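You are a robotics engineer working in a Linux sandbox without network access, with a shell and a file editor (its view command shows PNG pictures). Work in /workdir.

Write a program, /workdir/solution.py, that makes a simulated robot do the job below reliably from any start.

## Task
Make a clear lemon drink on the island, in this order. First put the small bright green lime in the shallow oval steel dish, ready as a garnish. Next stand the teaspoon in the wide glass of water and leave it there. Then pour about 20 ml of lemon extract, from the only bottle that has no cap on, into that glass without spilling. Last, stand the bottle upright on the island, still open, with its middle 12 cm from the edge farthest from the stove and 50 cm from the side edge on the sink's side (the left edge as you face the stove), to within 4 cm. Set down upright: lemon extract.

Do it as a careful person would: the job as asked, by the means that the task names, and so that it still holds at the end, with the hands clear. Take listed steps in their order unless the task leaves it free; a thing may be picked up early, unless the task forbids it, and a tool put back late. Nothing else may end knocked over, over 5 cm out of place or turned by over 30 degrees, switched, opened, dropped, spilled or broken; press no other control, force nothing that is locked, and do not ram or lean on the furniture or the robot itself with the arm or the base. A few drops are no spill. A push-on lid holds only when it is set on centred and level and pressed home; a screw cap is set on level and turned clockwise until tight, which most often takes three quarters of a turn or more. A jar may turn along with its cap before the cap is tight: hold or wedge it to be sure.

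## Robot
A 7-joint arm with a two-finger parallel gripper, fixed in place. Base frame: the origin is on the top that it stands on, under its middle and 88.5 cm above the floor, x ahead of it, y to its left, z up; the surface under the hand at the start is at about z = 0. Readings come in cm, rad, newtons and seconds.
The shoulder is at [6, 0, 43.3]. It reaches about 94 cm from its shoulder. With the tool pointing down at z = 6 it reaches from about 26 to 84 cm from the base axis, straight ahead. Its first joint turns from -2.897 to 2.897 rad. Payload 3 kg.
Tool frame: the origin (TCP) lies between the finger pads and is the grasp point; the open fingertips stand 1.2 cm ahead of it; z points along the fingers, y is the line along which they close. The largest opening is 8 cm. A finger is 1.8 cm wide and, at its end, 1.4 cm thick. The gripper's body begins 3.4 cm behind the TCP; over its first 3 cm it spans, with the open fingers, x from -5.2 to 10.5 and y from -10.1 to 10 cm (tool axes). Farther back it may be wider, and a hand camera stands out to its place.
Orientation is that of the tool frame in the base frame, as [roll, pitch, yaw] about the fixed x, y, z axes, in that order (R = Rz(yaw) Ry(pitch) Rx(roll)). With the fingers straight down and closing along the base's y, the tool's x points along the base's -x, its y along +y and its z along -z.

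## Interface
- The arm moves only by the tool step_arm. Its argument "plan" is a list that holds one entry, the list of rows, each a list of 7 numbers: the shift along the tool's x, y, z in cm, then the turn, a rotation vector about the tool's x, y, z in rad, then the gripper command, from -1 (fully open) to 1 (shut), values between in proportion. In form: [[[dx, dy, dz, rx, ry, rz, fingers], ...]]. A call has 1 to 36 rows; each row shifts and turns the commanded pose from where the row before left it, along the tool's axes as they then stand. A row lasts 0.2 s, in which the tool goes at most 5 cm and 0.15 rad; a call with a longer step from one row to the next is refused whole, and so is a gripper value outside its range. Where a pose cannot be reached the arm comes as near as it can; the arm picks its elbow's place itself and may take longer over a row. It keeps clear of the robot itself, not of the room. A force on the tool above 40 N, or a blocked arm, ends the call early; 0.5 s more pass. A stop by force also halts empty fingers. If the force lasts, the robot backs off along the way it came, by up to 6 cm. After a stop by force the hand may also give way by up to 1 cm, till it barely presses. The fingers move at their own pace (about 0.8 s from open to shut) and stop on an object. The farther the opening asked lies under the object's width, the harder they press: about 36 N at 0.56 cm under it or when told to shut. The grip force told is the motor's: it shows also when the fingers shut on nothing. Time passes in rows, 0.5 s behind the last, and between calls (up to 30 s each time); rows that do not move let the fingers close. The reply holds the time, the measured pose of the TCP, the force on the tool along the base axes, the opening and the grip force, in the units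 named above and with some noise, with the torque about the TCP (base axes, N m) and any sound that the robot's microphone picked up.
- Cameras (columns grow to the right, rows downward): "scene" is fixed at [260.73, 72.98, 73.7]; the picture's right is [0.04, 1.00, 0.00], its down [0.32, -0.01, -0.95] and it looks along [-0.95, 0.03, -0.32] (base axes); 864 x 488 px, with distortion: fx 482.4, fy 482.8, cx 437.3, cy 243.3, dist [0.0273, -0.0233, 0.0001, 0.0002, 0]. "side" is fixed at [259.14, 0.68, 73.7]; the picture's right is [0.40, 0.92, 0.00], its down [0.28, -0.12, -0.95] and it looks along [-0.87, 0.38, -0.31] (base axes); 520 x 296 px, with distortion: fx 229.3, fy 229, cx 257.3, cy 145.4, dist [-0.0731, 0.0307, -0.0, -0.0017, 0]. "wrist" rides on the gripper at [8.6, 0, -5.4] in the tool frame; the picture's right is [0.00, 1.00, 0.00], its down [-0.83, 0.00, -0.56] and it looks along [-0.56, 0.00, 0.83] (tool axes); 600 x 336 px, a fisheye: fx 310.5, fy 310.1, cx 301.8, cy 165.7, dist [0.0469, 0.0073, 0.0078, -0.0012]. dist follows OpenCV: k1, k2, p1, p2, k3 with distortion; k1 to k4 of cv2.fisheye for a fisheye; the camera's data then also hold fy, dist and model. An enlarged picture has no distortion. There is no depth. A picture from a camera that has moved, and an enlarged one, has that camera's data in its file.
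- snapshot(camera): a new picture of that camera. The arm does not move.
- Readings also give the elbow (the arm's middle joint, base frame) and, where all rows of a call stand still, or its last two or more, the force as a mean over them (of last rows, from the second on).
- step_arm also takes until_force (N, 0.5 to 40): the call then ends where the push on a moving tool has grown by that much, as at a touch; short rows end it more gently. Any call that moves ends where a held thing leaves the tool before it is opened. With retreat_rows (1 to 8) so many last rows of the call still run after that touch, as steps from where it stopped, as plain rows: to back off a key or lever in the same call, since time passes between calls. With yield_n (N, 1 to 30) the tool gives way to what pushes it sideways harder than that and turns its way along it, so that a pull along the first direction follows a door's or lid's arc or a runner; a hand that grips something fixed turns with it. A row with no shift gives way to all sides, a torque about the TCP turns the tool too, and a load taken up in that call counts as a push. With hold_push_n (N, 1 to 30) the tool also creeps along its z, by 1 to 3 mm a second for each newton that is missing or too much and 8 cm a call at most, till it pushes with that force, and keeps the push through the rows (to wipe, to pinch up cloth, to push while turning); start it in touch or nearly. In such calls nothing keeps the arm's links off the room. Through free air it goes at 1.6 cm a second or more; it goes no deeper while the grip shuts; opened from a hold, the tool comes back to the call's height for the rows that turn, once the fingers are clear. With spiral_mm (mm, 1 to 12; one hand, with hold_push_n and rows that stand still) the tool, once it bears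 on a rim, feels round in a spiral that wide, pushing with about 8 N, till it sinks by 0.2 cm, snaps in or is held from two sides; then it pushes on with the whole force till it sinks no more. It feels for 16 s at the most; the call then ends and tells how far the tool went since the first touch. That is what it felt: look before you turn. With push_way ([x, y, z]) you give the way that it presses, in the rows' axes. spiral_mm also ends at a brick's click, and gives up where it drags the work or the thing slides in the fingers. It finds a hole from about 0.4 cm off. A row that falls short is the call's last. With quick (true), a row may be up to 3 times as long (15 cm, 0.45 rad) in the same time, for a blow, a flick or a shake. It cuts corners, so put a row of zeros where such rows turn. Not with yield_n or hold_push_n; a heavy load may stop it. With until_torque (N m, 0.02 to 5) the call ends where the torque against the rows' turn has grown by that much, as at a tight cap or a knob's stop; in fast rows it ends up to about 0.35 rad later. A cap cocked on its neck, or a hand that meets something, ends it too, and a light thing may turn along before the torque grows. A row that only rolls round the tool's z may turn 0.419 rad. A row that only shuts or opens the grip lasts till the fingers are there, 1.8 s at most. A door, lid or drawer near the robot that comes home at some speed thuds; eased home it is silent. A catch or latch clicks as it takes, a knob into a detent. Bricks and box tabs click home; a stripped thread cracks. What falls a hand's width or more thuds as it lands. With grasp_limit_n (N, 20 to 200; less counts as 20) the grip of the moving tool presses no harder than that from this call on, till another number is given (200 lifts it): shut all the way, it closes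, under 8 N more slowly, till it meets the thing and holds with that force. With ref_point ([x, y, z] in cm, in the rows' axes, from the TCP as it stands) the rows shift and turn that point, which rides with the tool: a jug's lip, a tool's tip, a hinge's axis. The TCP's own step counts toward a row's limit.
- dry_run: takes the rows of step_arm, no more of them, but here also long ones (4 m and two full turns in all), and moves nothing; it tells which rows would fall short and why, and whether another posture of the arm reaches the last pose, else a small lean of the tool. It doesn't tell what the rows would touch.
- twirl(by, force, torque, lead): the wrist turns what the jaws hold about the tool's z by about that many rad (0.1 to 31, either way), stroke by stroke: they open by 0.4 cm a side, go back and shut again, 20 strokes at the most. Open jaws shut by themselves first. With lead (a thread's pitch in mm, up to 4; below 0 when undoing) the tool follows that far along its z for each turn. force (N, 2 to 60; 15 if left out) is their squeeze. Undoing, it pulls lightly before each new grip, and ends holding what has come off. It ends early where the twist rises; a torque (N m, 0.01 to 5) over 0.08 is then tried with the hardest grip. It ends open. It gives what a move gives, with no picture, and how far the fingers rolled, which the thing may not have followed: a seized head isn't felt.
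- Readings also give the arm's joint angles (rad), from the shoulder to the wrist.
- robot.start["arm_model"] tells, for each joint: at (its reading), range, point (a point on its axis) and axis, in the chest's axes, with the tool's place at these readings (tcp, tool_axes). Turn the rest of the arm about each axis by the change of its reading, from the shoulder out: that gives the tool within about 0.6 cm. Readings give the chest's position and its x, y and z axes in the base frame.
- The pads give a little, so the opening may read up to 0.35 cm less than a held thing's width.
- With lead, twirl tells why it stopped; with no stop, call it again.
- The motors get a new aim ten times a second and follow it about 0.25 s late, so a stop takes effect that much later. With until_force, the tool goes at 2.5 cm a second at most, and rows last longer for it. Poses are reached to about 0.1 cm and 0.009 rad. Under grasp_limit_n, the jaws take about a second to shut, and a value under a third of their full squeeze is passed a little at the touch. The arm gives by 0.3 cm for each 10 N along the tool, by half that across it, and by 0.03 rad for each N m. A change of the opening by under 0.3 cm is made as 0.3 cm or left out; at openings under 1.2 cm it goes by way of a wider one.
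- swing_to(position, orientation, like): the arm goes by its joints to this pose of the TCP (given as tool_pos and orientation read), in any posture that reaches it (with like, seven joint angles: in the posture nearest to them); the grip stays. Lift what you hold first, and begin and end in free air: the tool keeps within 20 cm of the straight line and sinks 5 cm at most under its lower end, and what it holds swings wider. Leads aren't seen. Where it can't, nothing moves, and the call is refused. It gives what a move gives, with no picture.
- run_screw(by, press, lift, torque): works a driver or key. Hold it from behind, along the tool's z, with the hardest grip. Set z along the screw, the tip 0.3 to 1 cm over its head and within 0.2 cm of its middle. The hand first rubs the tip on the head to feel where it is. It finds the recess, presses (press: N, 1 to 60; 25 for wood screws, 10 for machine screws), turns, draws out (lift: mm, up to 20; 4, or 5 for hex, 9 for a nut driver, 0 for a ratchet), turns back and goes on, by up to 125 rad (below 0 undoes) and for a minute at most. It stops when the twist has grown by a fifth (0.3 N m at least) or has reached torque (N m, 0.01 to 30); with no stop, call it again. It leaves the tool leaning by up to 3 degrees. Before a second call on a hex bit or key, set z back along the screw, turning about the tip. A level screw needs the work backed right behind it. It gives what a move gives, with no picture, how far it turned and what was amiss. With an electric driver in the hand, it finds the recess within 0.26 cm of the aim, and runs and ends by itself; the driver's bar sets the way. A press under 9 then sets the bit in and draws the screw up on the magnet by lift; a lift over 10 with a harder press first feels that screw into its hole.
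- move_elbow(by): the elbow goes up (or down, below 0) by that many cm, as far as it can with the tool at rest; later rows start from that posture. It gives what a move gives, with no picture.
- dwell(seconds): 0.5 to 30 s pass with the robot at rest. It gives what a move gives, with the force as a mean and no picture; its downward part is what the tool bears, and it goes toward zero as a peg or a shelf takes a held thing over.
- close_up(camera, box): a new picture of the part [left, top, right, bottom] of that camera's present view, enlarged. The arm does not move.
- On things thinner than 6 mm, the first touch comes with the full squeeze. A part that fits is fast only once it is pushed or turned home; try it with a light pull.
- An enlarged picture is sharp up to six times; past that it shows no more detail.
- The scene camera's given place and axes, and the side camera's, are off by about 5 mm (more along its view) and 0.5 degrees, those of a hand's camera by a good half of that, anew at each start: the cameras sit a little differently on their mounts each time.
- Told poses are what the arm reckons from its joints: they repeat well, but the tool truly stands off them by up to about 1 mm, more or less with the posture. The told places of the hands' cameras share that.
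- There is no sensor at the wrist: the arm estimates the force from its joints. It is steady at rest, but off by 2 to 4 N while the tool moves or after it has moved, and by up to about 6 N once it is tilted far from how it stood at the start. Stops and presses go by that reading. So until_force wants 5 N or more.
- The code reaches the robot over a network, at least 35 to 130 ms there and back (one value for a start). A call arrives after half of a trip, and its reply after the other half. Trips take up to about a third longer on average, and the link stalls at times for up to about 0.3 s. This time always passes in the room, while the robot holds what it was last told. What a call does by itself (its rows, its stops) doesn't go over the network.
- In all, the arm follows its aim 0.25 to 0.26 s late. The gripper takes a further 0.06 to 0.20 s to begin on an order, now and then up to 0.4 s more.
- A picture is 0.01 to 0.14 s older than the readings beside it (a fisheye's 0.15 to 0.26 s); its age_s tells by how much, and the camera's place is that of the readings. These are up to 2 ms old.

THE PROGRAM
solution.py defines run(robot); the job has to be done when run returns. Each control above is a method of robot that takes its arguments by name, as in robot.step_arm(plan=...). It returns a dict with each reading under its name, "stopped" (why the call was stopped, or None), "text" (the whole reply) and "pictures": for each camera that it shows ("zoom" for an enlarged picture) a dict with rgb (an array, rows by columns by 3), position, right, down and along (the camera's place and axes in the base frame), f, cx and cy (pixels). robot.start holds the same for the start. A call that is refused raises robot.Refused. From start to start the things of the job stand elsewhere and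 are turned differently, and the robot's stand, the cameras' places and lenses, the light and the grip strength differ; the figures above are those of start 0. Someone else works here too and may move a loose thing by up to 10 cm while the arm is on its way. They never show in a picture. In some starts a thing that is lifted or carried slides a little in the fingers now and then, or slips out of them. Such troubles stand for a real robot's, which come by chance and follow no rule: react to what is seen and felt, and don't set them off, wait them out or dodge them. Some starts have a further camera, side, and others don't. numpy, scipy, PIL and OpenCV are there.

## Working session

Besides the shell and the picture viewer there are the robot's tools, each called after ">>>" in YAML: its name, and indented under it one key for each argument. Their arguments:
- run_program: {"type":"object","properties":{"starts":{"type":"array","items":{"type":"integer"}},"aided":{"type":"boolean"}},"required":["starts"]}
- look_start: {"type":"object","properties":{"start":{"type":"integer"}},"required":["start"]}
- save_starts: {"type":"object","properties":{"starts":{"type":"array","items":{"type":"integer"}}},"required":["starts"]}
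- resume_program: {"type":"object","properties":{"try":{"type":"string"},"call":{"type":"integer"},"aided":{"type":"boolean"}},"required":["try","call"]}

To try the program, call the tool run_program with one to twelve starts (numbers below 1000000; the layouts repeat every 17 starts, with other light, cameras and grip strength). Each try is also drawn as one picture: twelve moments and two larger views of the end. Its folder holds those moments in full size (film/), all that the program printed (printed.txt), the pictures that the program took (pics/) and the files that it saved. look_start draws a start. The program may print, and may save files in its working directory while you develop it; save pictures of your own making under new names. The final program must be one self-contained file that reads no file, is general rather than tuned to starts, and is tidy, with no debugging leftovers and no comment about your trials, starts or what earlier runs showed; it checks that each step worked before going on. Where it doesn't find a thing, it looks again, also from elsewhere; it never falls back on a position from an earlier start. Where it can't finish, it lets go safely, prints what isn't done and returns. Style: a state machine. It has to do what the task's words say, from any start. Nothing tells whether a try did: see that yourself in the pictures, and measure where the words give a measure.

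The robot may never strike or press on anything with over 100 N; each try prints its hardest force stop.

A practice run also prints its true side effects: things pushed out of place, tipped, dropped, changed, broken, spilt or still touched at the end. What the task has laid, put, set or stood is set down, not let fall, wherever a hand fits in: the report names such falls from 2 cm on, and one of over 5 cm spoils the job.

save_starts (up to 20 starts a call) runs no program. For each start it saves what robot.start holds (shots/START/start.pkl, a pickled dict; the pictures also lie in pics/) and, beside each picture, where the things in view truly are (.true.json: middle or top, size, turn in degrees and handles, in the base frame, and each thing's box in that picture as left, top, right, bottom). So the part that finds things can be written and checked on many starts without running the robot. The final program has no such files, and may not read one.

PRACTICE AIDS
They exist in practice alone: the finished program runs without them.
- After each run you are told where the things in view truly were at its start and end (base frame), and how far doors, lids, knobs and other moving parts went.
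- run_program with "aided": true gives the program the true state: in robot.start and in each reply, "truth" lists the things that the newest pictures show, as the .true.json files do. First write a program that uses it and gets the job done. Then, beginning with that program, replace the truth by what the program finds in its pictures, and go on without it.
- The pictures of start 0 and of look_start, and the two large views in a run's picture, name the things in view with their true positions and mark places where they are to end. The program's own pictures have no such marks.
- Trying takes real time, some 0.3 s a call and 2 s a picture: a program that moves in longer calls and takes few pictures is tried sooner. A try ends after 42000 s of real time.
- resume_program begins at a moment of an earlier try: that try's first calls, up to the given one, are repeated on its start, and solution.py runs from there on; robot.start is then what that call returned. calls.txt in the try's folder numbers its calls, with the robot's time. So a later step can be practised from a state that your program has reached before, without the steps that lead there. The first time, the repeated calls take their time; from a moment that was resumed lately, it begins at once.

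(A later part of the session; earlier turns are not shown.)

>>> run_program:
  starts: [46,38,36,50,54,8]
  aided: true

```text
start 46: the program ran to its end; ended at 430 s after 230 calls; force stops 0; side effects: none; picture: runs/014_start46/film.png
truly, at the start (base frame, cm): lime middle [21.4, -22.7, 2.3], turned -95.0 degrees; steel spoon rest middle [72.2, -51.4, 0.9], turned -170.0 degrees; teaspoon middle [67.6, -34.6, 0.7], turned 167.0 degrees; glass top [26.1, -45.4, 0.9], turned 134.0 degrees; two-tier wire stand middle [164.2, 166.5, 18.1], turned 0.0 degrees; lemon extract bottle middle [7.7, -42.2, 5.4], turned -84.0 degrees; tasting glass middle [26.1, -45.4, 4.6], turned 134.0 degrees; island top top [48.1, -7.5, 0.0], turned 0.0 degrees; vanilla extract bottle cap middle [10.5, -26.2, 10.3], turned -3.0 degrees
truly, at the end (base frame, cm): lime middle [72.1, -51.0, 2.7], turned 117.0 degrees; steel spoon rest middle [72.2, -51.4, 0.9], turned -171.0 degrees; teaspoon middle [25.8, -44.2, 6.6], turned -74.0 degrees; glass top [26.1, -45.4, 0.9], turned 134.0 degrees; two-tier wire stand middle [164.2, 166.5, 18.1], turned 0.0 degrees; lemon extract bottle middle [38.0, -44.1, 5.4], turned 47.0 degrees; tasting glass middle [26.1, -45.4, 4.6], turned 134.0 degrees; island top top [48.1, -7.5, 0.0], turned 0.0 degrees; small measuring glass middle [73.5, -25.0, 2.8], turned 0.0 degrees; avocado middle [52.2, -9.0, 5.6], turned 0.0 degrees; avocado middle [62.9, -9.8, 5.6], turned 0.0 degrees; orange concentrate bottle cap middle [84.0, -26.5, 10.3], turned 10.0 degrees; avocado middle [35.7, -8.3, 5.7], turned 0.0 degrees; orange concentrate bottle middle [84.0, -26.5, 5.4], turned 10.0 degrees; avocado middle [41.1, -4.0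, 6.0], turned 0.0 degrees; right island drawer middle [72.2, -31.0, -14.4], slid to 0.0 (shut 0.0, open 38.0)
truly, parts that move: left island drawer slides from 0 (shut) to 380 (open) mm: 0 at the start, 0 to 0 on the way, 0 at the end; right island drawer slides from 0 (shut) to 380 (open) mm: 0 at the start, 0 to 0 on the way, 0 at the end
END [0, 1, 2, 3] {'survey': 2, 'pick_spoon': 2}

start 38: the program ran to its end; ended at 541 s after 297 calls; force stops 0; side effects: spilled 5 ml or g; something was spilt; picture: runs/014_start38/film.png
truly, at the start (base frame, cm): lime middle [17.7, -32.2, 2.3], turned 14.0 degrees; steel spoon rest middle [73.9, -52.7, 0.9], turned -118.0 degrees; teaspoon middle [47.4, -35.9, 0.7], turned 0.0 degrees; glass top [19.4, -57.6, 0.9], turned 129.0 degrees; two-tier wire stand middle [164.2, 156.5, 18.1], turned 0.0 degrees; lemon extract bottle middle [1.7, -46.3, 5.4], turned -38.0 degrees; tasting glass middle [19.4, -57.6, 4.6], turned 129.0 degrees; island top top [48.1, -17.5, 0.0], turned 0.0 degrees; vanilla extract bottle cap middle [10.5, -36.2, 10.3], turned -3.0 degrees; avocado middle [35.7, -18.3, 5.7], turned 0.0 degrees; mint extract bottle cap middle [2.5, -37.0, 10.3], turned 6.0 degrees; avocado middle [41.1, -14.0, 6.0], turned 0.0 degrees; vanilla extract bottle middle [10.5, -36.2, 5.4], turned -3.0 degrees; avocado middle [52.2, -19.0, 5.6], turned 0.0 degrees; mint extract bottle middle [2.5, -37.0, 5.4], turned 6.0 degrees
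truly, at the end (base frame, cm): lime middle [72.6, -51.0, 2.7], turned -161.0 degrees; steel spoon rest middle [73.8, -52.7, 0.9], turned -118.0 degrees; teaspoon middle [17.2, -59.8, 6.7], turned 4.0 degrees; glass top [18.4, -59.3, 0.9], turned 126.0 degrees; two-tier wire stand middle [164.2, 156.5, 18.1], turned 0.0 degrees; lemon extract bottle middle [36.7, -54.9, 5.4], turned 174.0 degrees; tasting glass middle [18.4, -59.3, 4.6], turned 126.0 degrees; avocado middle [52.2, -19.0, 5.6], turned 0.0 degrees; small measuring glass middle [73.5, -35.0, 2.8], turned 0.0 degrees; avocado middle [62.9, -19.8, 5.6], turned 0.0 degrees; avocado middle [35.7, -18.3, 5.7], turned 0.0 degrees; avocado middle [41.1, -14.0, 6.0], turned 0.0 degrees; orange concentrate bottle cap middle [84.0, -36.5, 10.3], turned 10.0 degrees; orange concentrate bottle middle [84.0, -36.5, 5.4], turned 10.0 degrees; avocado middle [57.7, -9.4, 6.0], turned 0.0 degrees; vanilla extract bottle cap middle [10.5, -36.2, 10.3], turned -3.0 degrees
truly, parts that move: right island drawer slides from 0 (shut) to 380 (open) mm: 0 at the start, 0 to 0 on the way, 0 at the end
END [0, 1, 2, 3] {'survey': 2, 'pick_bottle': 2, 'pour': 3}

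start 36: the program ran to its end; ended at 572 s after 342 calls; force stops 0; side effects: none; picture: runs/014_start36/film.png
truly, at the start (base frame, cm): lime middle [31.6, -46.3, 2.3], turned 164.0 degrees; steel spoon rest middle [75.8, -48.6, 0.9], turned 28.0 degrees; teaspoon middle [47.3, -20.1, 0.7], turned -158.0 degrees; glass top [26.2, -37.9, 0.9], turned -89.0 degrees; two-tier wire stand middle [164.2, 166.5, 18.1], turned 0.0 degrees; lemon extract bottle middle [1.4, -40.1, 5.4], turned -47.0 degrees; tasting glass middle [26.2, -37.9, 4.6], turned -89.0 degrees; island top top [48.1, -7.5, 0.0], turned 0.0 degrees; avocado middle [35.7, -8.3, 5.7], turned 0.0 degrees; avocado middle [52.2, -9.0, 5.6], turned 0.0 degrees; avocado middle [41.1, -4.0, 6.0], turned 0.0 degrees; vanilla extract bottle cap middle [10.5, -26.2, 10.3], turned -3.0 degrees; avocado middle [62.9, -9.8, 5.6], turned 0.0 degrees; avocado middle [48.5, 2.9, 5.3], turned 0.0 degrees; avocado middle [57.7, 0.6, 6.0], turned 0.0 degrees; vanilla extract bottle middle [10.5, -26.2, 5.4], turned -3.0 degrees
truly, at the end (base frame, cm): lime middle [74.9, -47.9, 2.7], turned -66.0 degrees; steel spoon rest middle [75.8, -48.6, 0.9], turned 28.0 degrees; teaspoon middle [27.3, -37.2, 6.6], turned -132.0 degrees; glass top [26.2, -37.9, 0.9], turned -89.0 degrees; two-tier wire stand middle [164.2, 166.5, 18.1], turned 0.0 degrees; lemon extract bottle middle [37.7, -44.1, 5.4], turned 74.0 degrees; tasting glass middle [26.2, -37.9, 4.6], turned -89.0 degrees; island top top [48.1, -7.5, 0.0], turned 0.0 degrees; vanilla extract bottle cap middle [10.5, -26.2, 10.3], turned -3.0 degrees; vanilla extract bottle middle [10.5, -26.2, 5.4], turned -3.0 degrees; mint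 extract bottle cap middle [2.5, -27.0, 10.3], turned 6.0 degrees; lemon extract bottle cap middle [-5.0, -45.0, 0.7], turned 0.0 degrees; mint extract bottle middle [2.5, -27.0, 5.4], turned 6.0 degrees
truly, parts that move: left island drawer slides from 0 (shut) to 380 (open) mm: 0 at the start, 0 to 0 on the way, 0 at the end; right island drawer slides from 0 (shut) to 380 (open) mm: 0 at the start, 0 to 0 on the way, 0 at the end
END [0, 1, 2, 3] {'survey': 4, 'pick_spoon': 3, 'clear_hand': 2, 'pick_bottle': 2, 'pour': 2}

start 50: the program ran to its end; ended at 703 s after 434 calls; force stops 0; side effects: none; picture: runs/014_start50/film.png
truly, at the start (base frame, cm): lime middle [31.5, -48.8, 2.3], turned -89.0 degrees; steel spoon rest middle [75.5, -44.8, 0.9], turned 113.0 degrees; teaspoon middle [52.1, -23.3, 0.7], turned -175.0 degrees; glass top [15.2, -41.1, 0.9], turned 77.0 degrees; two-tier wire stand middle [164.2, 166.5, 18.1], turned 0.0 degrees; lemon extract bottle middle [2.5, -50.2, 5.4], turned -53.0 degrees; tasting glass middle [15.2, -41.1, 4.6], turned 77.0 degrees; island top top [48.1, -7.5, 0.0], turned 0.0 degrees; avocado middle [52.2, -9.0, 5.6], turned 0.0 degrees; avocado middle [41.1, -4.0, 6.0], turned 0.0 degrees; avocado middle [35.7, -8.3, 5.7], turned 0.0 degrees; avocado middle [48.5, 2.9, 5.3], turned 0.0 degrees; avocado middle [62.9, -9.8, 5.6], turned 0.0 degrees; avocado middle [57.7, 0.6, 6.0], turned 0.0 degrees; avocado middle [50.6, 9.5, 6.2], turned 0.0 degrees; avocado middle [42.6, 10.5, 6.4], turned 0.0 degrees
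truly, at the end (base frame, cm): lime middle [77.0, -44.9, 2.7], turned 177.0 degrees; steel spoon rest middle [75.5, -44.8, 0.9], turned 113.0 degrees; teaspoon middle [16.0, -40.1, 6.6], turned -135.0 degrees; glass top [15.2, -41.1, 0.9], turned 77.0 degrees; two-tier wire stand middle [164.2, 166.5, 18.1], turned 0.0 degrees; lemon extract bottle middle [37.8, -43.6, 5.4], turned -18.0 degrees; tasting glass middle [15.2, -41.1, 4.6], turned 77.0 degrees; island top top [48.1, -7.5, 0.0], turned 0.0 degrees; vanilla extract bottle cap middle [10.5, -26.2, 10.3], turned -3.0 degrees; vanilla extract bottle middle [10.5, -26.2, 5.4], turned -3.0 degrees; mint extract bottle cap middle [2.5, -27.0, 10.3], turned 6.0 degrees; lemon extract bottle cap middle [-5.0, -45.0, 0.7], turned 0.0 degrees; mint extract bottle middle [2.5, -27.0, 5.4], turned 6.0 degrees; left island drawer middle [23.9, -31.0, -14.4], slid to 0.0 (shut 0.0, open 38.0)
truly, parts that move: left island drawer slides from 0 (shut) to 380 (open) mm: 0 at the start, 0 to 0 on the way, 0 at the end; right island drawer slides from 0 (shut) to 380 (open) mm: 0 at the start, 0 to 0 on the way, 0 at the end
END [0, 1, 2, 3] {'survey': 6, 'pick_spoon': 6, 'clear_hand': 5}

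start 54: the program ran to its end; ended at 589 s after 344 calls; force stops 0; side effects: none; picture: runs/014_start54/film.png
truly, at the start (base frame, cm): lime middle [11.7, -44.1, 2.3], turned -119.0 degrees; steel spoon rest middle [69.9, -55.2, 0.9], turned 43.0 degrees; teaspoon middle [62.4, -30.4, 0.7], turned -41.0 degrees; glass top [12.1, -60.6, 0.9], turned 159.0 degrees; two-tier wire stand middle [164.2, 156.5, 18.1], turned 0.0 degrees; lemon extract bottle middle [1.4, -57.5, 5.4], turned 119.0 degrees; tasting glass middle [12.1, -60.6, 4.6], turned 159.0 degrees; island top top [48.1, -17.5, 0.0], turned 0.0 degrees; vanilla extract bottle cap middle [10.5, -36.2, 10.3], turned -3.0 degrees; mint extract bottle cap middle [2.5, -37.0, 10.3], turned 6.0 degrees; vanilla extract bottle middle [10.5, -36.2, 5.4], turned -3.0 degrees; mint extract bottle middle [2.5, -37.0, 5.4], turned 6.0 degrees; avocado middle [35.7, -18.3, 5.7], turned 0.0 degrees; lemon extract bottle cap middle [-5.0, -55.0, 0.7], turned 0.0 degrees
truly, at the end (base frame, cm): lime middle [69.6, -54.6, 2.7], turned 81.0 degrees; steel spoon rest middle [69.9, -55.2, 0.9], turned 43.0 degrees; teaspoon middle [11.5, -59.5, 6.6], turned -54.0 degrees; glass top [12.1, -60.6, 0.9], turned 159.0 degrees; two-tier wire stand middle [164.2, 156.5, 18.1], turned 0.0 degrees; lemon extract bottle middle [37.1, -54.3, 5.4], turned -42.0 degrees; tasting glass middle [12.1, -60.6, 4.6], turned 159.0 degrees; avocado middle [52.2, -19.0, 5.6], turned 0.0 degrees; small measuring glass middle [73.5, -35.0, 2.8], turned 0.0 degrees; avocado middle [62.9, -19.8, 5.6], turned 0.0 degrees; avocado middle [35.7, -18.3, 5.7], turned 0.0 degrees; orange concentrate bottle cap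 middle [84.0, -36.5, 10.3], turned 10.0 degrees; avocado middle [41.1, -14.0, 6.0], turned 0.0 degrees; orange concentrate bottle middle [84.0, -36.5, 5.4], turned 10.0 degrees; avocado middle [57.7, -9.4, 6.0], turned 0.0 degrees; vanilla extract bottle cap middle [10.5, -36.2, 10.3], turned -3.0 degrees
END [0, 1, 2, 3] {'survey': 4, 'pick_spoon': 4, 'clear_hand': 2, 'place_spoon': 2}

start 8: the program ran to its end; ended at 336 s after 170 calls; force stops 0; side effects: none; picture: runs/014_start8/film.png
truly, at the start (base frame, cm): lime middle [15.5, -27.4, 2.3], turned -44.0 degrees; steel spoon rest middle [57.4, -52.4, 0.9], turned 0.0 degrees; teaspoon middle [49.7, -39.2, 0.7], turned 113.0 degrees; glass top [26.9, -53.9, 0.9], turned -29.0 degrees; two-tier wire stand middle [164.2, 151.5, 18.1], turned 0.0 degrees; lemon extract bottle middle [-0.3, -51.2, 5.4], turned -5.0 degrees; tasting glass middle [26.9, -53.9, 4.6], turned -29.0 degrees; island top top [48.1, -22.5, 0.0], turned 0.0 degrees; avocado middle [41.1, -19.0, 6.0], turned 0.0 degrees; avocado middle [35.7, -23.3, 5.7], turned 0.0 degrees; avocado middle [52.2, -24.0, 5.6], turned 0.0 degrees; avocado middle [48.5, -12.1, 5.3], turned 0.0 degrees; avocado middle [57.7, -14.4, 6.0], turned 0.0 degrees; avocado middle [42.6, -4.5, 6.4], turned 0.0 degrees; avocado middle [50.6, -5.5, 6.2], turned 0.0 degrees; avocado middle [62.9, -24.8, 5.6], turned 0.0 degrees
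truly, at the end (base frame, cm): lime middle [57.7, -52.6, 2.7], turned -165.0 degrees; steel spoon rest middle [57.4, -52.4, 0.9], turned 0.0 degrees; teaspoon middle [28.1, -54.1, 6.6], turned 168.0 degrees; glass top [26.9, -53.9, 0.9], turned -29.0 degrees; two-tier wire stand middle [164.2, 151.5, 18.1], turned 0.0 degrees; lemon extract bottle middle [38.5, -57.9, 5.4], turned -139.0 degrees; tasting glass middle [26.9, -53.9, 4.6], turned -29.0 degrees; avocado middle [52.2, -24.0, 5.6], turned 0.0 degrees; avocado middle [62.9, -24.8, 5.6], turned 0.0 degrees; avocado middle [35.7, -23.3, 5.7], turned 0.0 degrees; small measuring glass middle [73.5, -40.0, 2.8], turned 0.0 degrees; avocado middle [41.1, -19.0, 6.0], turned 0.0 degrees; orange concentrate bottle cap middle [84.0, -41.5, 10.3], turned 10.0 degrees; avocado middle [57.7, -14.4, 6.0], turned 0.0 degrees; avocado middle [48.5, -12.1, 5.3], turned 0.0 degrees; orange concentrate bottle middle [84.0, -41.5, 5.4], turned 10.0 degrees
truly, parts that move: left island drawer slides from 0 (shut) to 380 (open) mm: 0 at the start, 0 to 0 on the way, 0 at the end; right island drawer slides from 0 (shut) to 380 (open) mm: 0 at the start, 0 to 0 on the way, 0 at the end
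END [0, 1, 2, 3] {}
```

```bash
cd /workdir && sed -n '/== pick_spoon/,$p' runs/014_start38/log.txt | cut -c1-175
```

```text
== pick_spoon call 66 t=96.5
   plan of 105 cpu 0.3: cost 0.22 gap 2.6 head 0 pitch 58 z 10 twist 0 legs 4 detail [-206.    0.    0.   58.]
   sight #72 spoon [ 48.04 -35.56] a0 s0.91 err [0.64 0.34] 0 shift 1.94
   plan of 105 cpu 0.2: cost 0.44 gap 2.1 head 0 pitch 58 z 10 twist 0 legs 4 detail [-206.    0.    0.   58.]
   sight #77 spoon [ 48.12 -35.48] a0 s0.90 err [0.72 0.42] 0 shift 0.11
   sight #80 spoon [ 47.96 -35.64] a0 s0.90 err [0.56 0.26] 0 shift 0.23
   feel short 0.44 at [ 44.56 -35.61   1.53]
   gripped 0.62 [2.07 0.   3.09]
== place_spoon call 86 t=127.9
   plan of 3024 cpu 0.7: cost 3.35 gap 4.3 head 0 pitch 50 z 19 twist 0 legs 3 detail 0.0
      [held #90 t=133.4 spoon off (own axes) [-0.57 -0.05  0.01] tilt 8 vs 8 open 0.62]
   sight #90 glass [ 20.04 -57.52] a0 s0.62 err [0.64 0.08] 0 shift 1.78
   outline #92 n1 best 0.87 at [0.  0.  0.4] in place 0.87
   plan of 192 cpu 0.4: cost 0.69 gap 1.6 head -134 pitch 63 z 11 twist 0 legs 6 detail [210. 256.]
   plan of 872 cpu 0.6: cost 4.15 gap 1.3 head 31 pitch 128 z 22 twist 31 legs 5 detail 211.0
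   outline #96 n1 best 0.68 at [-0.1   0.15  0.4 ] in place 0.68
   feel short 0.21 at [ 18.52 -58.43  10.99]
   outline #99 n3 best 0.63 at [-0.24  0.4  -0.3 ] in place 0.63
== check_spoon call 101 t=154.3
   plan of 168 cpu 0.5: cost 0.25 gap 10.3 head 30 pitch 62 z 29 twist -1 legs 3 detail 30.0
      [TRUTH t=161.2 spoon: [18.7, -58.3, 8.1] -> [18.3, -58.3, 6.6] yaw 27.0 tilt 56]
   sight #106 glass [ 19.76 -56.84] a0 s0.54 err [0.36 0.76] 0 shift 0.74
    standing spoon [ 19.76 -56.84] a208 s0.94 {'name': 'teaspoon', 'centre': [18.3, -58.3, 6.6], 'size': [14.0, 2.9, 1.4], 'yaw': 27.0, 'tilt': 56, 'foot_top_z': [0.4, 12.9], 
== pick_bottle call 112 t=165.4
   plan of 216 cpu 0.3: cost 0.90 gap 2.2 head 30 pitch 23 z 7 twist 0 legs 3 detail [ 30.  23. 401.]
   sight #117 bottle [  1.82 -45.77] a0 s0.53 err [0.12 0.53] 0 shift 1.50
   plan of 216 cpu 0.3: cost 1.03 gap 1.9 head 40 pitch 23 z 7 twist 0 legs 3 detail [ 40.  23. 401.]
   sight #122 bottle [  1.76 -45.58] a0 s0.44 err [0.06 0.72] 0 shift 0.20
   sight #125 bottle [  1.57 -46.14] a0 s0.46 err [-0.13  0.16] 0 shift 0.59
   feel short 0.09 at [  1.48 -46.18   4.41]
   gripped 4.65 [-4.04 -0.    1.79]
== pour call 130 t=190.2
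   plan of 2052 cpu 3.9: cost 3.19 gap 1.7 head -150 pitch 23 z 21 twist 170 legs 8 detail [210. 256.]
   plan of 765 cpu 0.6: cost 4.23 gap 3.6 head -150 pitch 23 z 21 twist 170 legs 3 detail 210.0
      [held #136 t=210.7 bottle off (own axes) [0.14 0.01 0.  ] tilt 1 vs 0 open 4.56]
   sight #136 glass [ 18.28 -58.8 ] a0 s0.43 err [-1.12 -1.2 ] 0 shift 2.46
   outline #138 n6 best 0.42 at [0.4  0.3  0.85] in place 0.42
   plan of 2016 cpu 0.9: cost 0.65 gap 1.7 head -150 pitch 23 z 11 twist 0 legs 8 detail [210. 256.]
   outline #142 n6 best 0.41 at [0.35 0.3  0.85] in place 0.41
   height error 0.38 water [ 19.25 -58.6    6.66]
   tilt 79.0 level 6.356 poured 0.0
   
      [TRUTH t=243.8 spoon: [18.3, -58.3, 6.6] -> [18.6, -57.1, 7.0] yaw 12.0 tilt 63]
      [TRUTH t=243.8 glass: [19.4, -57.7, 4.6] -> [19.8, -57.5, 4.9] yaw 129.0 tilt 5]
pour: the water does not show below the bottle
== pour call 152 t=250.4
   plan of 2016 cpu 1.0: cost 0.65 gap 1.7 head -150 pitch 23 z 11 twist -0 legs 8 detail [210. 256.]
   plan of 756 cpu 0.6: cost 1.08 gap 3.0 head -150 pitch 23 z 11 twist -0 legs 3 detail 210.0
      [TRUTH t=255.9 spoon: [18.6, -57.1, 7.0] -> [17.6, -58.9, 6.6] yaw 12.0 tilt 56]
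      [TRUTH t=255.9 glass: [19.8, -57.5, 4.9] -> [18.8, -58.3, 4.6] yaw 125.0 tilt 0]
   sight #157 glass [ 16.56 -60.16] a0 s0.30 err [-2.24 -1.86] 0 shift 2.19
   outline #159 n6 best 0.45 at [0.35 0.3  0.85] in place 0.45
   plan of 2016 cpu 0.9: cost 0.65 gap 1.7 head -150 pitch 23 z 11 twist 0 legs 8 detail [210. 256.]
   outline #163 n6 best 0.40 at [0.35 0.3  0.85] in place 0.40
      [TRUTH t=273.1 spoon: [17.6, -58.9, 6.6] -> [17.8, -58.6, 6.8] yaw 8.0 tilt 58]
      [TRUTH t=273.1 glass: [18.8, -58.3, 4.6] -> [18.9, -58.1, 4.8] yaw 125.0 tilt 3]
pour: the water does not show below the bottle
== set_aside call 167 t=279.8
   plan of 6600 cpu 1.2: cost 1.30 gap 2.2 head -160 pitch 23 z 8 twist -10 legs 5 detail Sighting(xy=array([ 24.64, -45.11]), angle=np.float64(3.490658503988659), score=0.0)
   feel short 0.06 at [ 24.71 -45.05   8.42]
   feel short 0.82 at [ 24.8  -45.03   4.43]
== survey call 173 t=293.8
      [TRUTH t=299.1 spoon: [17.8, -58.6, 6.8] -> [17.5, -58.3, 6.6] yaw 3.0 tilt 56]
      [TRUTH t=299.1 bottle: [18.0, -54.5, 12.3] -> [24.5, -45.1, 5.4] yaw 128.0 tilt 0]
      [TRUTH t=299.1 glass: [18.9, -58.1, 4.8] -> [18.8, -58.4, 4.6] yaw 125.0 tilt 0]
   corner [-13.2 -66.8] cpu 11 
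   lime [ 72.  -52.2] a15 s0.81 err [-0.6 -1.2] -4
   dish [ 73.  -53.4] a60 s0.82 err [-0.8 -0.7] -2
   glass [ 17.8 -59.2] a0 s0.36 err [-1.  -0.8] 0
   bottle [ 23.66 -45.68] a0 s0.45 err [-0.84 -0.58] 0
   standing spoon [ 17.8 -59.2] a180 s0.51
== pick_bottle call 211 t=332.4
   plan of 216 cpu 0.4: cost 0.84 gap 2.3 head 170 pitch 23 z 7 twist 0 legs 3 detail [170.  23. 401.]
   sight #216 bottle [ 23.85 -45.49] a0 s0.61 err [-0.65 -0.39] 0 shift 0.27
   sight #219 bottle [ 24.41 -45.43] a0 s0.52 err [-0.09 -0.33] 0 shift 0.56
   feel short 0.12 at [ 24.57 -45.47   4.4 ]
   gripped 4.65 [-3.99  0.    1.84]
== pour call 224 t=363.0
   plan of 2064 cpu 1.0: cost 0.69 gap 1.7 head -180 pitch 23 z 11 twist 10 legs 8 detail [180. 226.]
   plan of 774 cpu 0.7: cost 1.27 gap 5.1 head -165 pitch 23 z 11 twist 25 legs 3 detail 195.0
   sight #229 glass [ 17.28 -59.24] a0 s0.31 err [-1.52 -0.84] 0 shift 0.52
   outline #231 n6 best 0.44 at [0.15 0.25 0.85] in place 0.44
   plan of 2016 cpu 0.8: cost 0.64 gap 1.7 head -165 pitch 23 z 11 twist 0 legs 8 detail [195. 241.]
   outline #235 n6 best 0.48 at [0.1  0.2  0.85] in place 0.48
      [TRUTH t=385.2 glass: [18.8, -58.4, 4.6] -> [18.6, -58.6, 4.6] yaw 125.0 tilt 0]
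   height error 0.40 water [ 18.23 -59.47   6.67]
   tilt 79.0 level 6.344 poured -0.4
   
   tilt 83.6 level 6.342 poured -0.5
   
      [held #250 t=417.0 bottle off (own axes) [-0.13  0.01 -0.02] tilt 56 vs 56 open 4.62]
   tilt 88.2 level 6.586 poured 8.6
   
      [TRUTH t=434.3 spoon: [17.4, -58.5, 6.6] -> [17.2, -59.8, 6.7] yaw 4.0 tilt 58]
      [TRUTH t=434.3 glass: [18.7, -58.7, 4.6] -> [18.4, -59.3, 4.6] yaw 126.0 tilt 0]
   tilt 90.8 level 6.794 poured 16.5
   SWAYED poured
   tilt 87.0 level 6.802 poured 16.8
   
   tilt 88.4 level 6.830 poured 17.8
   
   tilt 88.9 level 6.826 poured 17.7
   
   tilt 90.1 level 6.798 poured 16.6
   
   tilt 91.6 level 6.904 poured 20.7
== place_bottle call 287 t=523.2
   plan of 8568 cpu 0.8: cost 0.49 gap 2.2 head -150 pitch 23 z 8 twist 15 legs 5 detail Sighting(xy=array([ 36.8, -54.8]), angle=np.float64(3.6651914291880923), score=0.0)
   feel short 0.06 at [ 36.96 -54.77   8.41]
   feel short 0.81 at [ 36.92 -54.83   4.39]
== check_bottle call 293 t=537.9
   plan of 168 cpu 0.3: cost 0.32 gap 9.9 head -150 pitch 30 z 22 twist 0 legs 3 detail 210.0
      [TRUTH t=541.1 bottle: [20.1, -53.9, 11.9] -> [36.7, -54.9, 5.4] yaw 174.0 tilt 0]
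   sight #297 bottle [ 36.24 -55.8 ] a180 s0.48 err [-0.46 -0.9 ] 6 shift 1.67
END 297 541.1 [0, 1, 2, 3]
```

```bash
cd /workdir && for s in 50 54 36; do echo "#### $s"; sed -n '/== pick_spoon/,$p' runs/014_start$s/log.txt | grep -vE '^   (lime|dish|glass|bottle|corner)|outline|== survey|== clear' | cut -c1-150; done
```

```text
#### 50
== pick_spoon call 66 t=97.2
   plan of 105 cpu 0.3: cost 4.46 gap 1.0 head -164 pitch 76 z 11 twist 0 legs 4 detail [-206.    0.   12.   76.]
   sight #72 spoon [ 52.12 -23.44] a184 s0.86 err [ 0.02 -0.14] -1 shift 0.28
   sight #75 spoon [ 52.2  -23.36] a185 s0.86 err [ 0.1  -0.06] 0 shift 0.22
   feel short 0.41 at [ 55.25 -23.22   1.39]
pick_spoon: the fingers did not shut on the spoon
      [TRUTH t=132.5 spoon: [52.1, -23.3, 0.7] -> [52.0, -22.9, 0.7] yaw 178.0 tilt 13]
   spoon [ 52. -23.] a178 s0.71 err [ 0.  -0.1] 0
== pick_spoon call 120 t=167.1
   plan of 105 cpu 0.3: cost 5.71 gap 0.9 head -158 pitch 70 z 10 twist 0 legs 4 detail [-206.    0.   24.   70.]
   sight #125 spoon [ 51.96 -23.16] a178 s0.86 err [-0.04 -0.26] 0 shift 0.16
   sight #128 spoon [ 52.04 -23.08] a179 s0.86 err [ 0.04 -0.18] 1 shift 0.22
   feel short 0.40 at [ 55.31 -23.36   1.43]
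pick_spoon: the fingers did not shut on the spoon
      [TRUTH t=212.1 spoon: [52.0, -22.9, 0.7] -> [51.9, -23.5, 0.7] yaw -175.0 tilt 13]
   spoon [ 52.2 -23.6] a186 s0.72 err [ 0.3 -0.1] 1
== pick_spoon call 173 t=245.2
   plan of 105 cpu 0.2: cost 3.71 gap 1.1 head -162 pitch 70 z 10 twist 0 legs 4 detail [-206.    0.   12.   70.]
   sight #178 spoon [ 51.8  -23.76] a185 s0.88 err [-0.1  -0.26] 0 shift 0.54
   sight #181 spoon [ 52.   -23.56] a186 s0.87 err [ 0.1  -0.06] 1 shift 0.39
   feel short 0.40 at [ 55.13 -23.32   1.43]
pick_spoon: the fingers did not shut on the spoon
      [TRUTH t=289.1 spoon: [51.9, -23.5, 0.7] -> [51.8, -23.2, 0.7] yaw 180.0 tilt 13]
   spoon [ 52.  -23.4] a180 s0.74 err [ 0.2 -0.2] 0
== pick_spoon call 226 t=322.9
   plan of 105 cpu 0.3: cost 4.75 gap 1.1 head -156 pitch 76 z 11 twist 0 legs 4 detail [-206.    0.   24.   76.]
   sight #231 spoon [ 51.72 -23.44] a180 s0.85 err [-0.08 -0.24] 0 shift 0.28
   sight #234 spoon [ 51.8  -23.24] a181 s0.84 err [ 0.   -0.04] 1 shift 0.32
   feel short 0.41 at [ 54.93 -23.45   1.39]
pick_spoon: the fingers did not shut on the spoon
      [TRUTH t=368.9 spoon: [51.8, -23.2, 0.7] -> [51.7, -23.6, 0.7] yaw -174.0 tilt 13]
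   spoon [ 51.8 -23.6] a186 s0.71 err [0.1 0. ] 0
== pick_spoon call 279 t=401.2
   plan of 105 cpu 0.3: cost 5.47 gap 1.2 head -150 pitch 76 z 11 twist 0 legs 4 detail [-206.    0.   24.   76.]
   sight #284 spoon [ 51.64 -23.76] a186 s0.87 err [-0.06 -0.16] 0 shift 0.23
   sight #287 spoon [ 51.72 -23.56] a187 s0.85 err [0.02 0.04] 1 shift 0.32
   feel short 0.40 at [ 54.84 -23.38   1.38]
pick_spoon: the fingers did not shut on the spoon
      [TRUTH t=446.2 spoon: [51.7, -23.6, 0.7] -> [51.6, -23.9, 0.7] yaw -167.0 tilt 13]
   spoon [ 51.8 -24. ] a194 s0.73 err [ 0.2 -0.1] 1
== pick_spoon call 332 t=478.2
   plan of 105 cpu 0.3: cost 4.01 gap 0.9 head -166 pitch 70 z 10 twist 0 legs 4 detail [-206.    0.    0.   70.]
   sight #337 spoon [ 51.64 -24.04] a193 s0.87 err [ 0.04 -0.14] 0 shift 0.27
   sight #340 spoon [ 51.72 -23.96] a194 s0.87 err [ 0.12 -0.06] 1 shift 0.22
   feel short 0.43 at [ 54.8  -23.22   1.46]
   gripped 0.65 [2.46 0.   2.46]
== place_spoon call 346 t=518.1
   plan of 3024 cpu 0.7: cost 3.73 gap 2.4 head -180 pitch 50 z 19 twist -14 legs 3 detail 180.0
      [held #350 t=523.9 spoon off (own axes) [ 0.13 -0.08  0.06] tilt 23 vs 20 open 0.65]
   sight #350 glass [ 15.2  -41.36] a0 s0.60 err [ 0.   -0.26] 0 shift 0.26
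   plan of 192 cpu 0.5: cost 0.69 gap 1.6 head 106 pitch 63 z 11 twist 0 legs 6 detail [ 90. 136.]
   plan of 871 cpu 0.7: cost 3.92 gap 1.1 head -134 pitch 140 z 21 twist 45 legs 5 detail 46.0
   feel short 0.18 at [ 16.25 -40.23  10.82]
== check_spoon call 361 t=546.0
   plan of 168 cpu 0.4: cost 0.34 gap 6.7 head -150 pitch 62 z 29 twist -16 legs 3 detail 210.0
      [TRUTH t=553.4 spoon: [16.0, -40.5, 7.4] -> [16.0, -40.1, 6.6] yaw -135.0 tilt 59]
   sight #366 glass [ 15.04 -41.28] a0 s0.54 err [-0.16 -0.18] 0 shift 0.18
    standing spoon [ 15.04 -41.28] a44 s0.96 {'name': 'teaspoon', 'centre': [16.0, -40.1, 6.6], 'size': [14.0, 2.9, 1.4], 'yaw': -135.0, 'tilt': 59, '
== pick_bottle call 372 t=558.1
   plan of 216 cpu 0.5: cost 0.84 gap 2.3 head 10 pitch 23 z 7 twist 0 legs 3 detail [ 10.  23. 401.]
   sight #377 bottle [  1.97 -50.14] a0 s0.58 err [-0.53  0.06] 0 shift 0.46
   sight #380 bottle [  2.03 -50.26] a0 s0.55 err [-0.47 -0.06] 0 shift 0.13
   feel short 0.07 at [  1.9  -50.31   4.55]
   gripped 4.68 [-4.13 -0.    1.9 ]
== pour call 385 t=579.4
   plan of 2112 cpu 1.1: cost 0.90 gap 1.6 head 45 pitch 23 z 11 twist 35 legs 8 detail [45. -1.]
   plan of 792 cpu 0.6: cost 0.93 gap 5.6 head 30 pitch 23 z 12 twist 20 legs 3 detail 30.0
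      [held #390 t=584.9 bottle off (own axes) [ 0.44 -0.04 -0.01] tilt 0 vs 0 open 4.68]
   sight #390 glass [ 14.88 -41.2 ] a0 s0.49 err [-0.32 -0.1 ] 0 shift 0.18
   plan of 2016 cpu 1.1: cost 0.78 gap 1.6 head 45 pitch 23 z 11 twist 15 legs 8 detail [45. -1.]
   height error 0.43 water [ 14.98 -41.37   6.7 ]
   tilt 79.0 level 6.346 poured 0.0
   
   tilt 83.6 level 6.330 poured -0.6
   
   tilt 88.2 level 6.532 poured 7.0
   
   tilt 91.2 level 6.788 poured 16.6
   
   tilt 91.9 level 6.848 poured 18.9
== place_bottle call 424 t=675.1
   plan of 8568 cpu 2.6: cost 3.19 gap 2.4 head 45 pitch 23 z 21 twist -0 legs 5 detail Sighting(xy=array([ 37.6, -44. ]), angle=np.float64(0.78539816
   feel short 0.15 at [ 37.36 -44.11   8.59]
   feel short 0.77 at [ 37.36 -44.06   4.51]
== check_bottle call 430 t=699.0
   plan of 168 cpu 0.4: cost 0.32 gap 9.9 head 45 pitch 30 z 22 twist -0 legs 3 detail 45.0
      [TRUTH t=702.4 bottle: [9.0, -40.8, 11.7] -> [37.8, -43.6, 5.4] yaw -18.0 tilt 0]
   sight #434 bottle [ 37.47 -43.82] a0 s0.50 err [-0.33 -0.22] 0 shift 1.01
END 434 702.4 [0, 1, 2, 3]
#### 54
== pick_spoon call 66 t=96.5
   plan of 105 cpu 0.2: cost 11.26 gap 1.1 head 141 pitch 70 z 10 twist 0 legs 4 detail [-57. 180.   0.  70.]
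   sight #72 spoon [ 62.16 -30.4 ] a319 s0.88 err [-0.24  0.  ] 0 shift 0.41
   sight #75 spoon [ 62.36 -30.32] a319 s0.90 err [-0.04  0.08] 0 shift 0.22
   feel short 0.45 at [ 61.22 -29.33   1.48]
   gripped 0.64 [-1.92  0.    0.87]
== set_aside call 81 t=122.1
   plan of 5040 cpu 1.1: cost 1.40 gap 2.6 head 140 pitch 70 z 7 twist 1 legs 5 detail Sighting(xy=array([ 56.33, -36.26]), angle=np.float64(5.5850536
   feel short 0.03 at [ 55.19 -35.27   5.45]
   feel short 0.80 at [ 55.21 -35.35   1.47]
      [TRUTH t=142.4 spoon: [62.4, -30.4, 0.7] -> [56.4, -36.3, 0.7] yaw -40.0 tilt 0]
   spoon [ 56.  -36.4] a322 s0.77 err [-0.4 -0.1] 2
== pick_spoon call 125 t=174.9
   plan of 105 cpu 0.2: cost 3.07 gap 1.4 head -50 pitch 76 z 11 twist 0 legs 4 detail [-206.    0.  -12.   76.]
   sight #130 spoon [ 56.44 -36.32] a320 s0.89 err [ 0.04 -0.02] 0 shift 0.66
   sight #133 spoon [ 56.28 -36.36] a320 s0.88 err [-0.12 -0.06] 0 shift 0.16
   feel short 0.44 at [ 53.93 -34.49   1.42]
pick_spoon: the fingers did not shut on the spoon
      [TRUTH t=222.0 spoon: [56.4, -36.3, 0.7] -> [56.7, -36.1, 0.7] yaw -33.0 tilt 18]
   spoon [ 56.2 -36.2] a327 s0.81 err [-0.5 -0.1] -0
== pick_spoon call 178 t=254.4
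   plan of 105 cpu 0.2: cost 1.55 gap 1.9 head -33 pitch 76 z 11 twist 0 legs 4 detail [-206.    0.    0.   76.]
   sight #183 spoon [ 56.64 -36.12] a326 s0.87 err [-0.06 -0.02] -1 shift 0.55
   sight #186 spoon [ 56.6  -36.16] a326 s0.82 err [-0.1  -0.06] -1 shift 0.06
   feel short 0.43 at [ 54.12 -34.48   1.41]
   gripped 0.64 [2.56 0.   2.09]
== place_spoon call 192 t=295.6
   plan of 3168 cpu 0.6: cost 4.80 gap 1.8 head -90 pitch 65 z 20 twist -56 legs 3 detail 270.0
      [held #196 t=301.6 spoon off (own axes) [0.09 0.1  0.04] tilt 21 vs 11 open 0.64]
   sight #196 glass [ 12.04 -60.72] a0 s0.64 err [-0.06 -0.12] 0 shift 0.45
   plan of 192 cpu 0.3: cost 0.69 gap 1.6 head -134 pitch 63 z 11 twist 0 legs 6 detail [210. 256.]
   plan of 872 cpu 2.0: cost 8.16 gap 0.9 head -14 pitch 146 z 21 twist -284 legs 5 detail 166.0
place_spoon: the spoon slipped out of the fingers
      [ heard: thud ]
      [TRUTH t=321.6 spoon: [19.7, -61.8, 20.2] -> [15.9, -46.0, 0.8] yaw 167.0 tilt 176]
   spoon [ 15.8 -46.2] a168 s0.62 err [-0.1 -0.2] 1
== pick_spoon call 240 t=354.9
   plan of 105 cpu 0.2: cost 0.00 gap 3.2 head 168 pitch 58 z 10 twist 0 legs 4 detail [-206.    0.    0.   58.]
   sight #245 spoon [ 15.76 -46.12] a168 s0.74 err [-0.14 -0.12] 1 shift 0.09
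   sight #248 spoon [ 16.2  -46.04] a168 s0.79 err [ 0.3  -0.04] 1 shift 0.45
   feel short 0.42 at [ 19.54 -46.79   1.51]
   gripped 0.8 [2.08 0.   3.11]
== place_spoon call 254 t=394.3
   plan of 3132 cpu 0.4: cost 2.70 gap 4.0 head 165 pitch 50 z 19 twist -3 legs 3 detail 165.0
      [held #258 t=397.9 spoon off (own axes) [0.31 0.05 0.08] tilt 174 vs 8 open 0.8]
   sight #258 glass [ 11.96 -60.72] a0 s0.61 err [-0.14 -0.12] 0 shift 0.09
   plan of 192 cpu 0.4: cost 0.69 gap 1.6 head -134 pitch 63 z 11 twist 0 legs 6 detail [210. 256.]
   plan of 863 cpu 0.7: cost 3.64 gap 1.4 head 21 pitch 138 z 22 twist -144 legs 5 detail 166.0
      [held #265 t=412.6 spoon off (own axes) [0.26 0.03 0.12] tilt 97 vs 80 open 0.8]
   feel short 0.23 at [ 11.59 -60.4   11.63]
== check_spoon call 270 t=423.7
   plan of 176 cpu 0.4: cost 0.31 gap 9.6 head 15 pitch 62 z 29 twist -6 legs 3 detail 15.0
      [TRUTH t=430.8 spoon: [11.6, -60.8, 7.9] -> [11.5, -59.5, 6.6] yaw -54.0 tilt 56]
   sight #275 glass [ 12.28 -60.64] a0 s0.56 err [ 0.18 -0.04] 0 shift 0.33
    standing spoon [ 12.28 -60.64] a122 s0.83 {'name': 'teaspoon', 'centre': [11.5, -59.5, 6.6], 'size': [14.0, 2.9, 1.4], 'yaw': -54.0, 'tilt': 56, '
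== pick_bottle call 281 t=435.2
   plan of 216 cpu 0.4: cost 1.76 gap 1.4 head 10 pitch 23 z 7 twist 0 legs 3 detail [ 10.  23. 401.]
   sight #286 bottle [  1.27 -57.51] a0 s0.57 err [-0.13 -0.01] 0 shift 0.23
   sight #289 bottle [  1.09 -57.63] a0 s0.52 err [-0.31 -0.13] 0 shift 0.22
   feel short 0.05 at [  1.03 -57.67   4.51]
   gripped 4.54 [-4.15 -0.    1.82]
== pour call 294 t=455.6
   plan of 2112 cpu 0.8: cost 1.41 gap 1.6 head 30 pitch 23 z 11 twist 20 legs 8 detail [30. -4.]
   plan of 792 cpu 0.6: cost 1.24 gap 3.2 head 0 pitch 23 z 12 twist -10 legs 3 detail 0.0
      [held #299 t=460.2 bottle off (own axes) [0.27 0.04 0.05] tilt 0 vs 0 open 4.54]
   sight #299 glass [ 12.36 -60.56] a0 s0.56 err [0.26 0.04] 0 shift 0.11
   plan of 2016 cpu 0.6: cost 1.52 gap 1.6 head 30 pitch 23 z 11 twist 30 legs 8 detail [30. -4.]
   height error 0.36 water [ 12.22 -60.75   6.61]
   tilt 79.0 level 6.326 poured 0.0
   
   tilt 83.6 level 6.378 poured 1.9
   
   tilt 87.7 level 6.682 poured 13.4
   
   tilt 89.2 level 6.790 poured 17.4
   
   tilt 89.8 level 6.844 poured 19.5
== place_bottle call 333 t=549.6
   plan of 8568 cpu 5.9: cost 3.98 gap 2.3 head -150 pitch 23 z 21 twist 180 legs 6 detail Sighting(xy=array([ 37.4, -54.2]), angle=np.float64(3.66519
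   feel short 0.22 at [ 37.31 -54.15   8.37]
   feel short 0.80 at [ 37.43 -54.12   4.53]
== check_bottle call 340 t=585.3
   plan of 168 cpu 0.4: cost 0.32 gap 10.0 head -150 pitch 30 z 22 twist 0 legs 3 detail 210.0
      [TRUTH t=588.6 bottle: [6.4, -60.0, 11.8] -> [37.1, -54.3, 5.4] yaw -42.0 tilt 0]
   sight #344 bottle [ 37.15 -54.39] a180 s0.52 err [ 0.05 -0.09] 42 shift 0.84
END 344 588.6 [0, 1, 2, 3]
#### 36
== pick_spoon call 66 t=95.5
   plan of 105 cpu 0.2: cost 10.76 gap 1.6 head 22 pitch 70 z 10 twist 0 legs 4 detail [-57. 180.   0.  70.]
   sight #72 spoon [ 47.12 -19.96] a202 s0.71 err [-0.18  0.14] 0 shift 0.52
   sight #75 spoon [ 46.96 -20.  ] a202 s0.83 err [-0.34  0.1 ] 0 shift 0.16
   feel short 0.45 at [ 48.24 -19.55   1.47]
   gripped 0.6 [-1.78 -0.    0.94]
== set_aside call 81 t=123.4
   plan of 7104 cpu 2.5: cost 3.40 gap 2.1 head 100 pitch 70 z 7 twist 78 legs 5 detail Sighting(xy=array([ 46.97, -26.02]), angle=np.float64(4.886921
   feel short 0.09 at [ 46.76 -24.72   5.58]
   feel short 0.79 at [ 46.81 -24.75   1.48]
      [TRUTH t=148.2 spoon: [47.3, -20.1, 0.7] -> [47.0, -25.8, 0.7] yaw -80.0 tilt 0]
   spoon [ 46.8 -26. ] a281 s0.70 err [-0.2 -0.2] 1
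== pick_spoon call 125 t=180.6
   plan of 105 cpu 0.3: cost 3.34 gap 2.4 head -103 pitch 76 z 11 twist 0 legs 4 detail [-206.    0.  -24.   76.]
   sight #130 spoon [ 47.24 -25.68] a280 s0.79 err [0.24 0.12] 0 shift 0.65
   sight #133 spoon [ 47.2  -25.48] a279 s0.81 err [0.2  0.32] -1 shift 0.31
   feel short 0.44 at [ 46.57 -22.49   1.41]
pick_spoon: the fingers did not shut on the spoon
   spoon [ 46.8 -26.2] a275 s0.68 err [-0.2 -0.2] 1
== pick_spoon call 178 t=259.4
   plan of 105 cpu 0.3: cost 2.05 gap 1.9 head -85 pitch 76 z 11 twist 0 legs 4 detail [-206.    0.    0.   76.]
   sight #183 spoon [ 47.36 -26.  ] a275 s0.82 err [0.36 0.  ] 1 shift 0.59
   sight #186 spoon [ 47.32 -25.92] a274 s0.84 err [0.32 0.08] 0 shift 0.19
   feel short 0.45 at [ 47.03 -22.96   1.42]
   gripped 0.7 [ 2.54 -0.    2.09]
== place_spoon call 192 t=298.5
   plan of 3168 cpu 0.7: cost 3.36 gap 4.5 head -120 pitch 50 z 19 twist -34 legs 3 detail 240.0
      [held #196 t=303.2 spoon off (own axes) [ 0.09 -0.02 -0.  ] tilt 26 vs 26 open 0.7]
   sight #196 glass [ 26.44 -38.08] a0 s0.54 err [ 0.24 -0.18] 0 shift 0.54
   plan of 192 cpu 0.3: cost 0.69 gap 1.6 head 106 pitch 63 z 11 twist 0 legs 6 detail [ 90. 136.]
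   plan of 872 cpu 0.6: cost 2.79 gap 1.2 head -134 pitch 154 z 21 twist -14 legs 5 detail 46.0
   feel short 0.12 at [ 26.79 -37.79  10.94]
== check_spoon call 207 t=324.8
   plan of 168 cpu 0.5: cost 0.28 gap 7.9 head -135 pitch 62 z 29 twist -1 legs 3 detail 225.0
      [TRUTH t=332.5 spoon: [26.9, -37.7, 7.8] -> [27.3, -37.2, 6.6] yaw -132.0 tilt 57]
   sight #212 glass [ 26.4  -38.48] a0 s0.52 err [ 0.2  -0.58] 0 shift 0.40
    standing spoon [ 26.4  -38.48] a42 s0.94 {'name': 'teaspoon', 'centre': [27.3, -37.2, 6.6], 'size': [14.0, 2.9, 1.4], 'yaw': -132.0, 'tilt': 57, '
== pick_bottle call 218 t=336.9
   plan of 216 cpu 0.4: cost 0.84 gap 2.3 head 0 pitch 23 z 7 twist 0 legs 3 detail [  0.  23. 401.]
   sight #223 bottle [  1.28 -39.82] a0 s0.50 err [-0.12  0.28] 0 shift 0.69
   sight #226 bottle [  1.28 -39.88] a0 s0.51 err [-0.12  0.22] 0 shift 0.06
   feel short 0.13 at [  1.22 -40.     4.51]
   gripped 4.72 [-4.13 -0.    1.84]
== pour call 231 t=357.7
   plan of 2016 cpu 1.0: cost 0.98 gap 1.6 head 45 pitch 23 z 11 twist 45 legs 8 detail [45. 91.]
   plan of 756 cpu 0.4: cost 1.34 gap 2.9 head 30 pitch 23 z 12 twist 30 legs 3 detail 30.0
      [call 234 step_arm stopped: stopped in row 12: the held thing left the tool; the commanded pose is now the measured on at [11.55, -47.03, 11.45]
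pour: the bottle slipped out of the fingers
      [TRUTH t=372.0 bottle: [1.4, -40.1, 5.4] -> [8.3, -46.4, 5.4] yaw 23.0 tilt 0]
   standing spoon [ 26.2 -38.6] a44 s0.59
== pick_bottle call 274 t=404.7
   plan of 216 cpu 0.4: cost 0.84 gap 2.3 head 30 pitch 23 z 7 twist 0 legs 3 detail [ 30.  23. 401.]
   sight #279 bottle [  7.97 -46.13] a0 s0.48 err [-0.33  0.27] 0 shift 0.73
   sight #282 bottle [  8.09 -46.32] a0 s0.56 err [-0.21  0.08] 0 shift 0.22
   feel short 0.05 at [  8.03 -46.33   4.48]
   gripped 4.67 [-4.1   0.    1.83]
== pour call 287 t=438.2
   plan of 2016 cpu 0.7: cost 0.79 gap 1.6 head 45 pitch 23 z 11 twist 15 legs 8 detail [45. 91.]
   plan of 756 cpu 0.5: cost 0.84 gap 6.1 head 30 pitch 23 z 11 twist -0 legs 3 detail 30.0
   sight #292 glass [ 25.92 -37.8 ] a0 s0.47 err [-0.28  0.1 ] 0 shift 0.85
   plan of 2016 cpu 1.0: cost 0.79 gap 1.6 head 45 pitch 23 z 11 twist 15 legs 8 detail [45. 91.]
   height error 0.10 water [ 25.87 -37.87   6.43]
   tilt 79.0 level 6.344 poured 0.0
   
   tilt 83.6 level 6.310 poured -1.3
   
   tilt 88.2 level 6.378 poured 1.3
   
   tilt 92.5 level 6.686 poured 12.8
   
   tilt 94.1 level 6.736 poured 14.7
   
   tilt 95.3 level 6.850 poured 19.1
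== place_bottle call 332 t=551.2
   plan of 8568 cpu 1.5: cost 1.65 gap 2.3 head 75 pitch 23 z 13 twist 30 legs 5 detail Sighting(xy=array([ 37.6, -44.4]), angle=np.float64(1.30899693
   feel short 0.04 at [ 37.59 -44.49   8.52]
   feel short 0.82 at [ 37.56 -44.45   4.51]
== check_bottle call 338 t=568.0
   plan of 168 cpu 0.4: cost 0.49 gap 9.0 head 60 pitch 30 z 22 twist -15 legs 3 detail 60.0
      [TRUTH t=571.5 bottle: [26.2, -43.7, 11.8] -> [37.7, -44.1, 5.4] yaw 74.0 tilt 0]
   sight #342 bottle [ 37.41 -44.03] a0 s0.59 err [-0.29  0.07] 0 shift 1.72
END 342 571.5 [0, 1, 2, 3]
```

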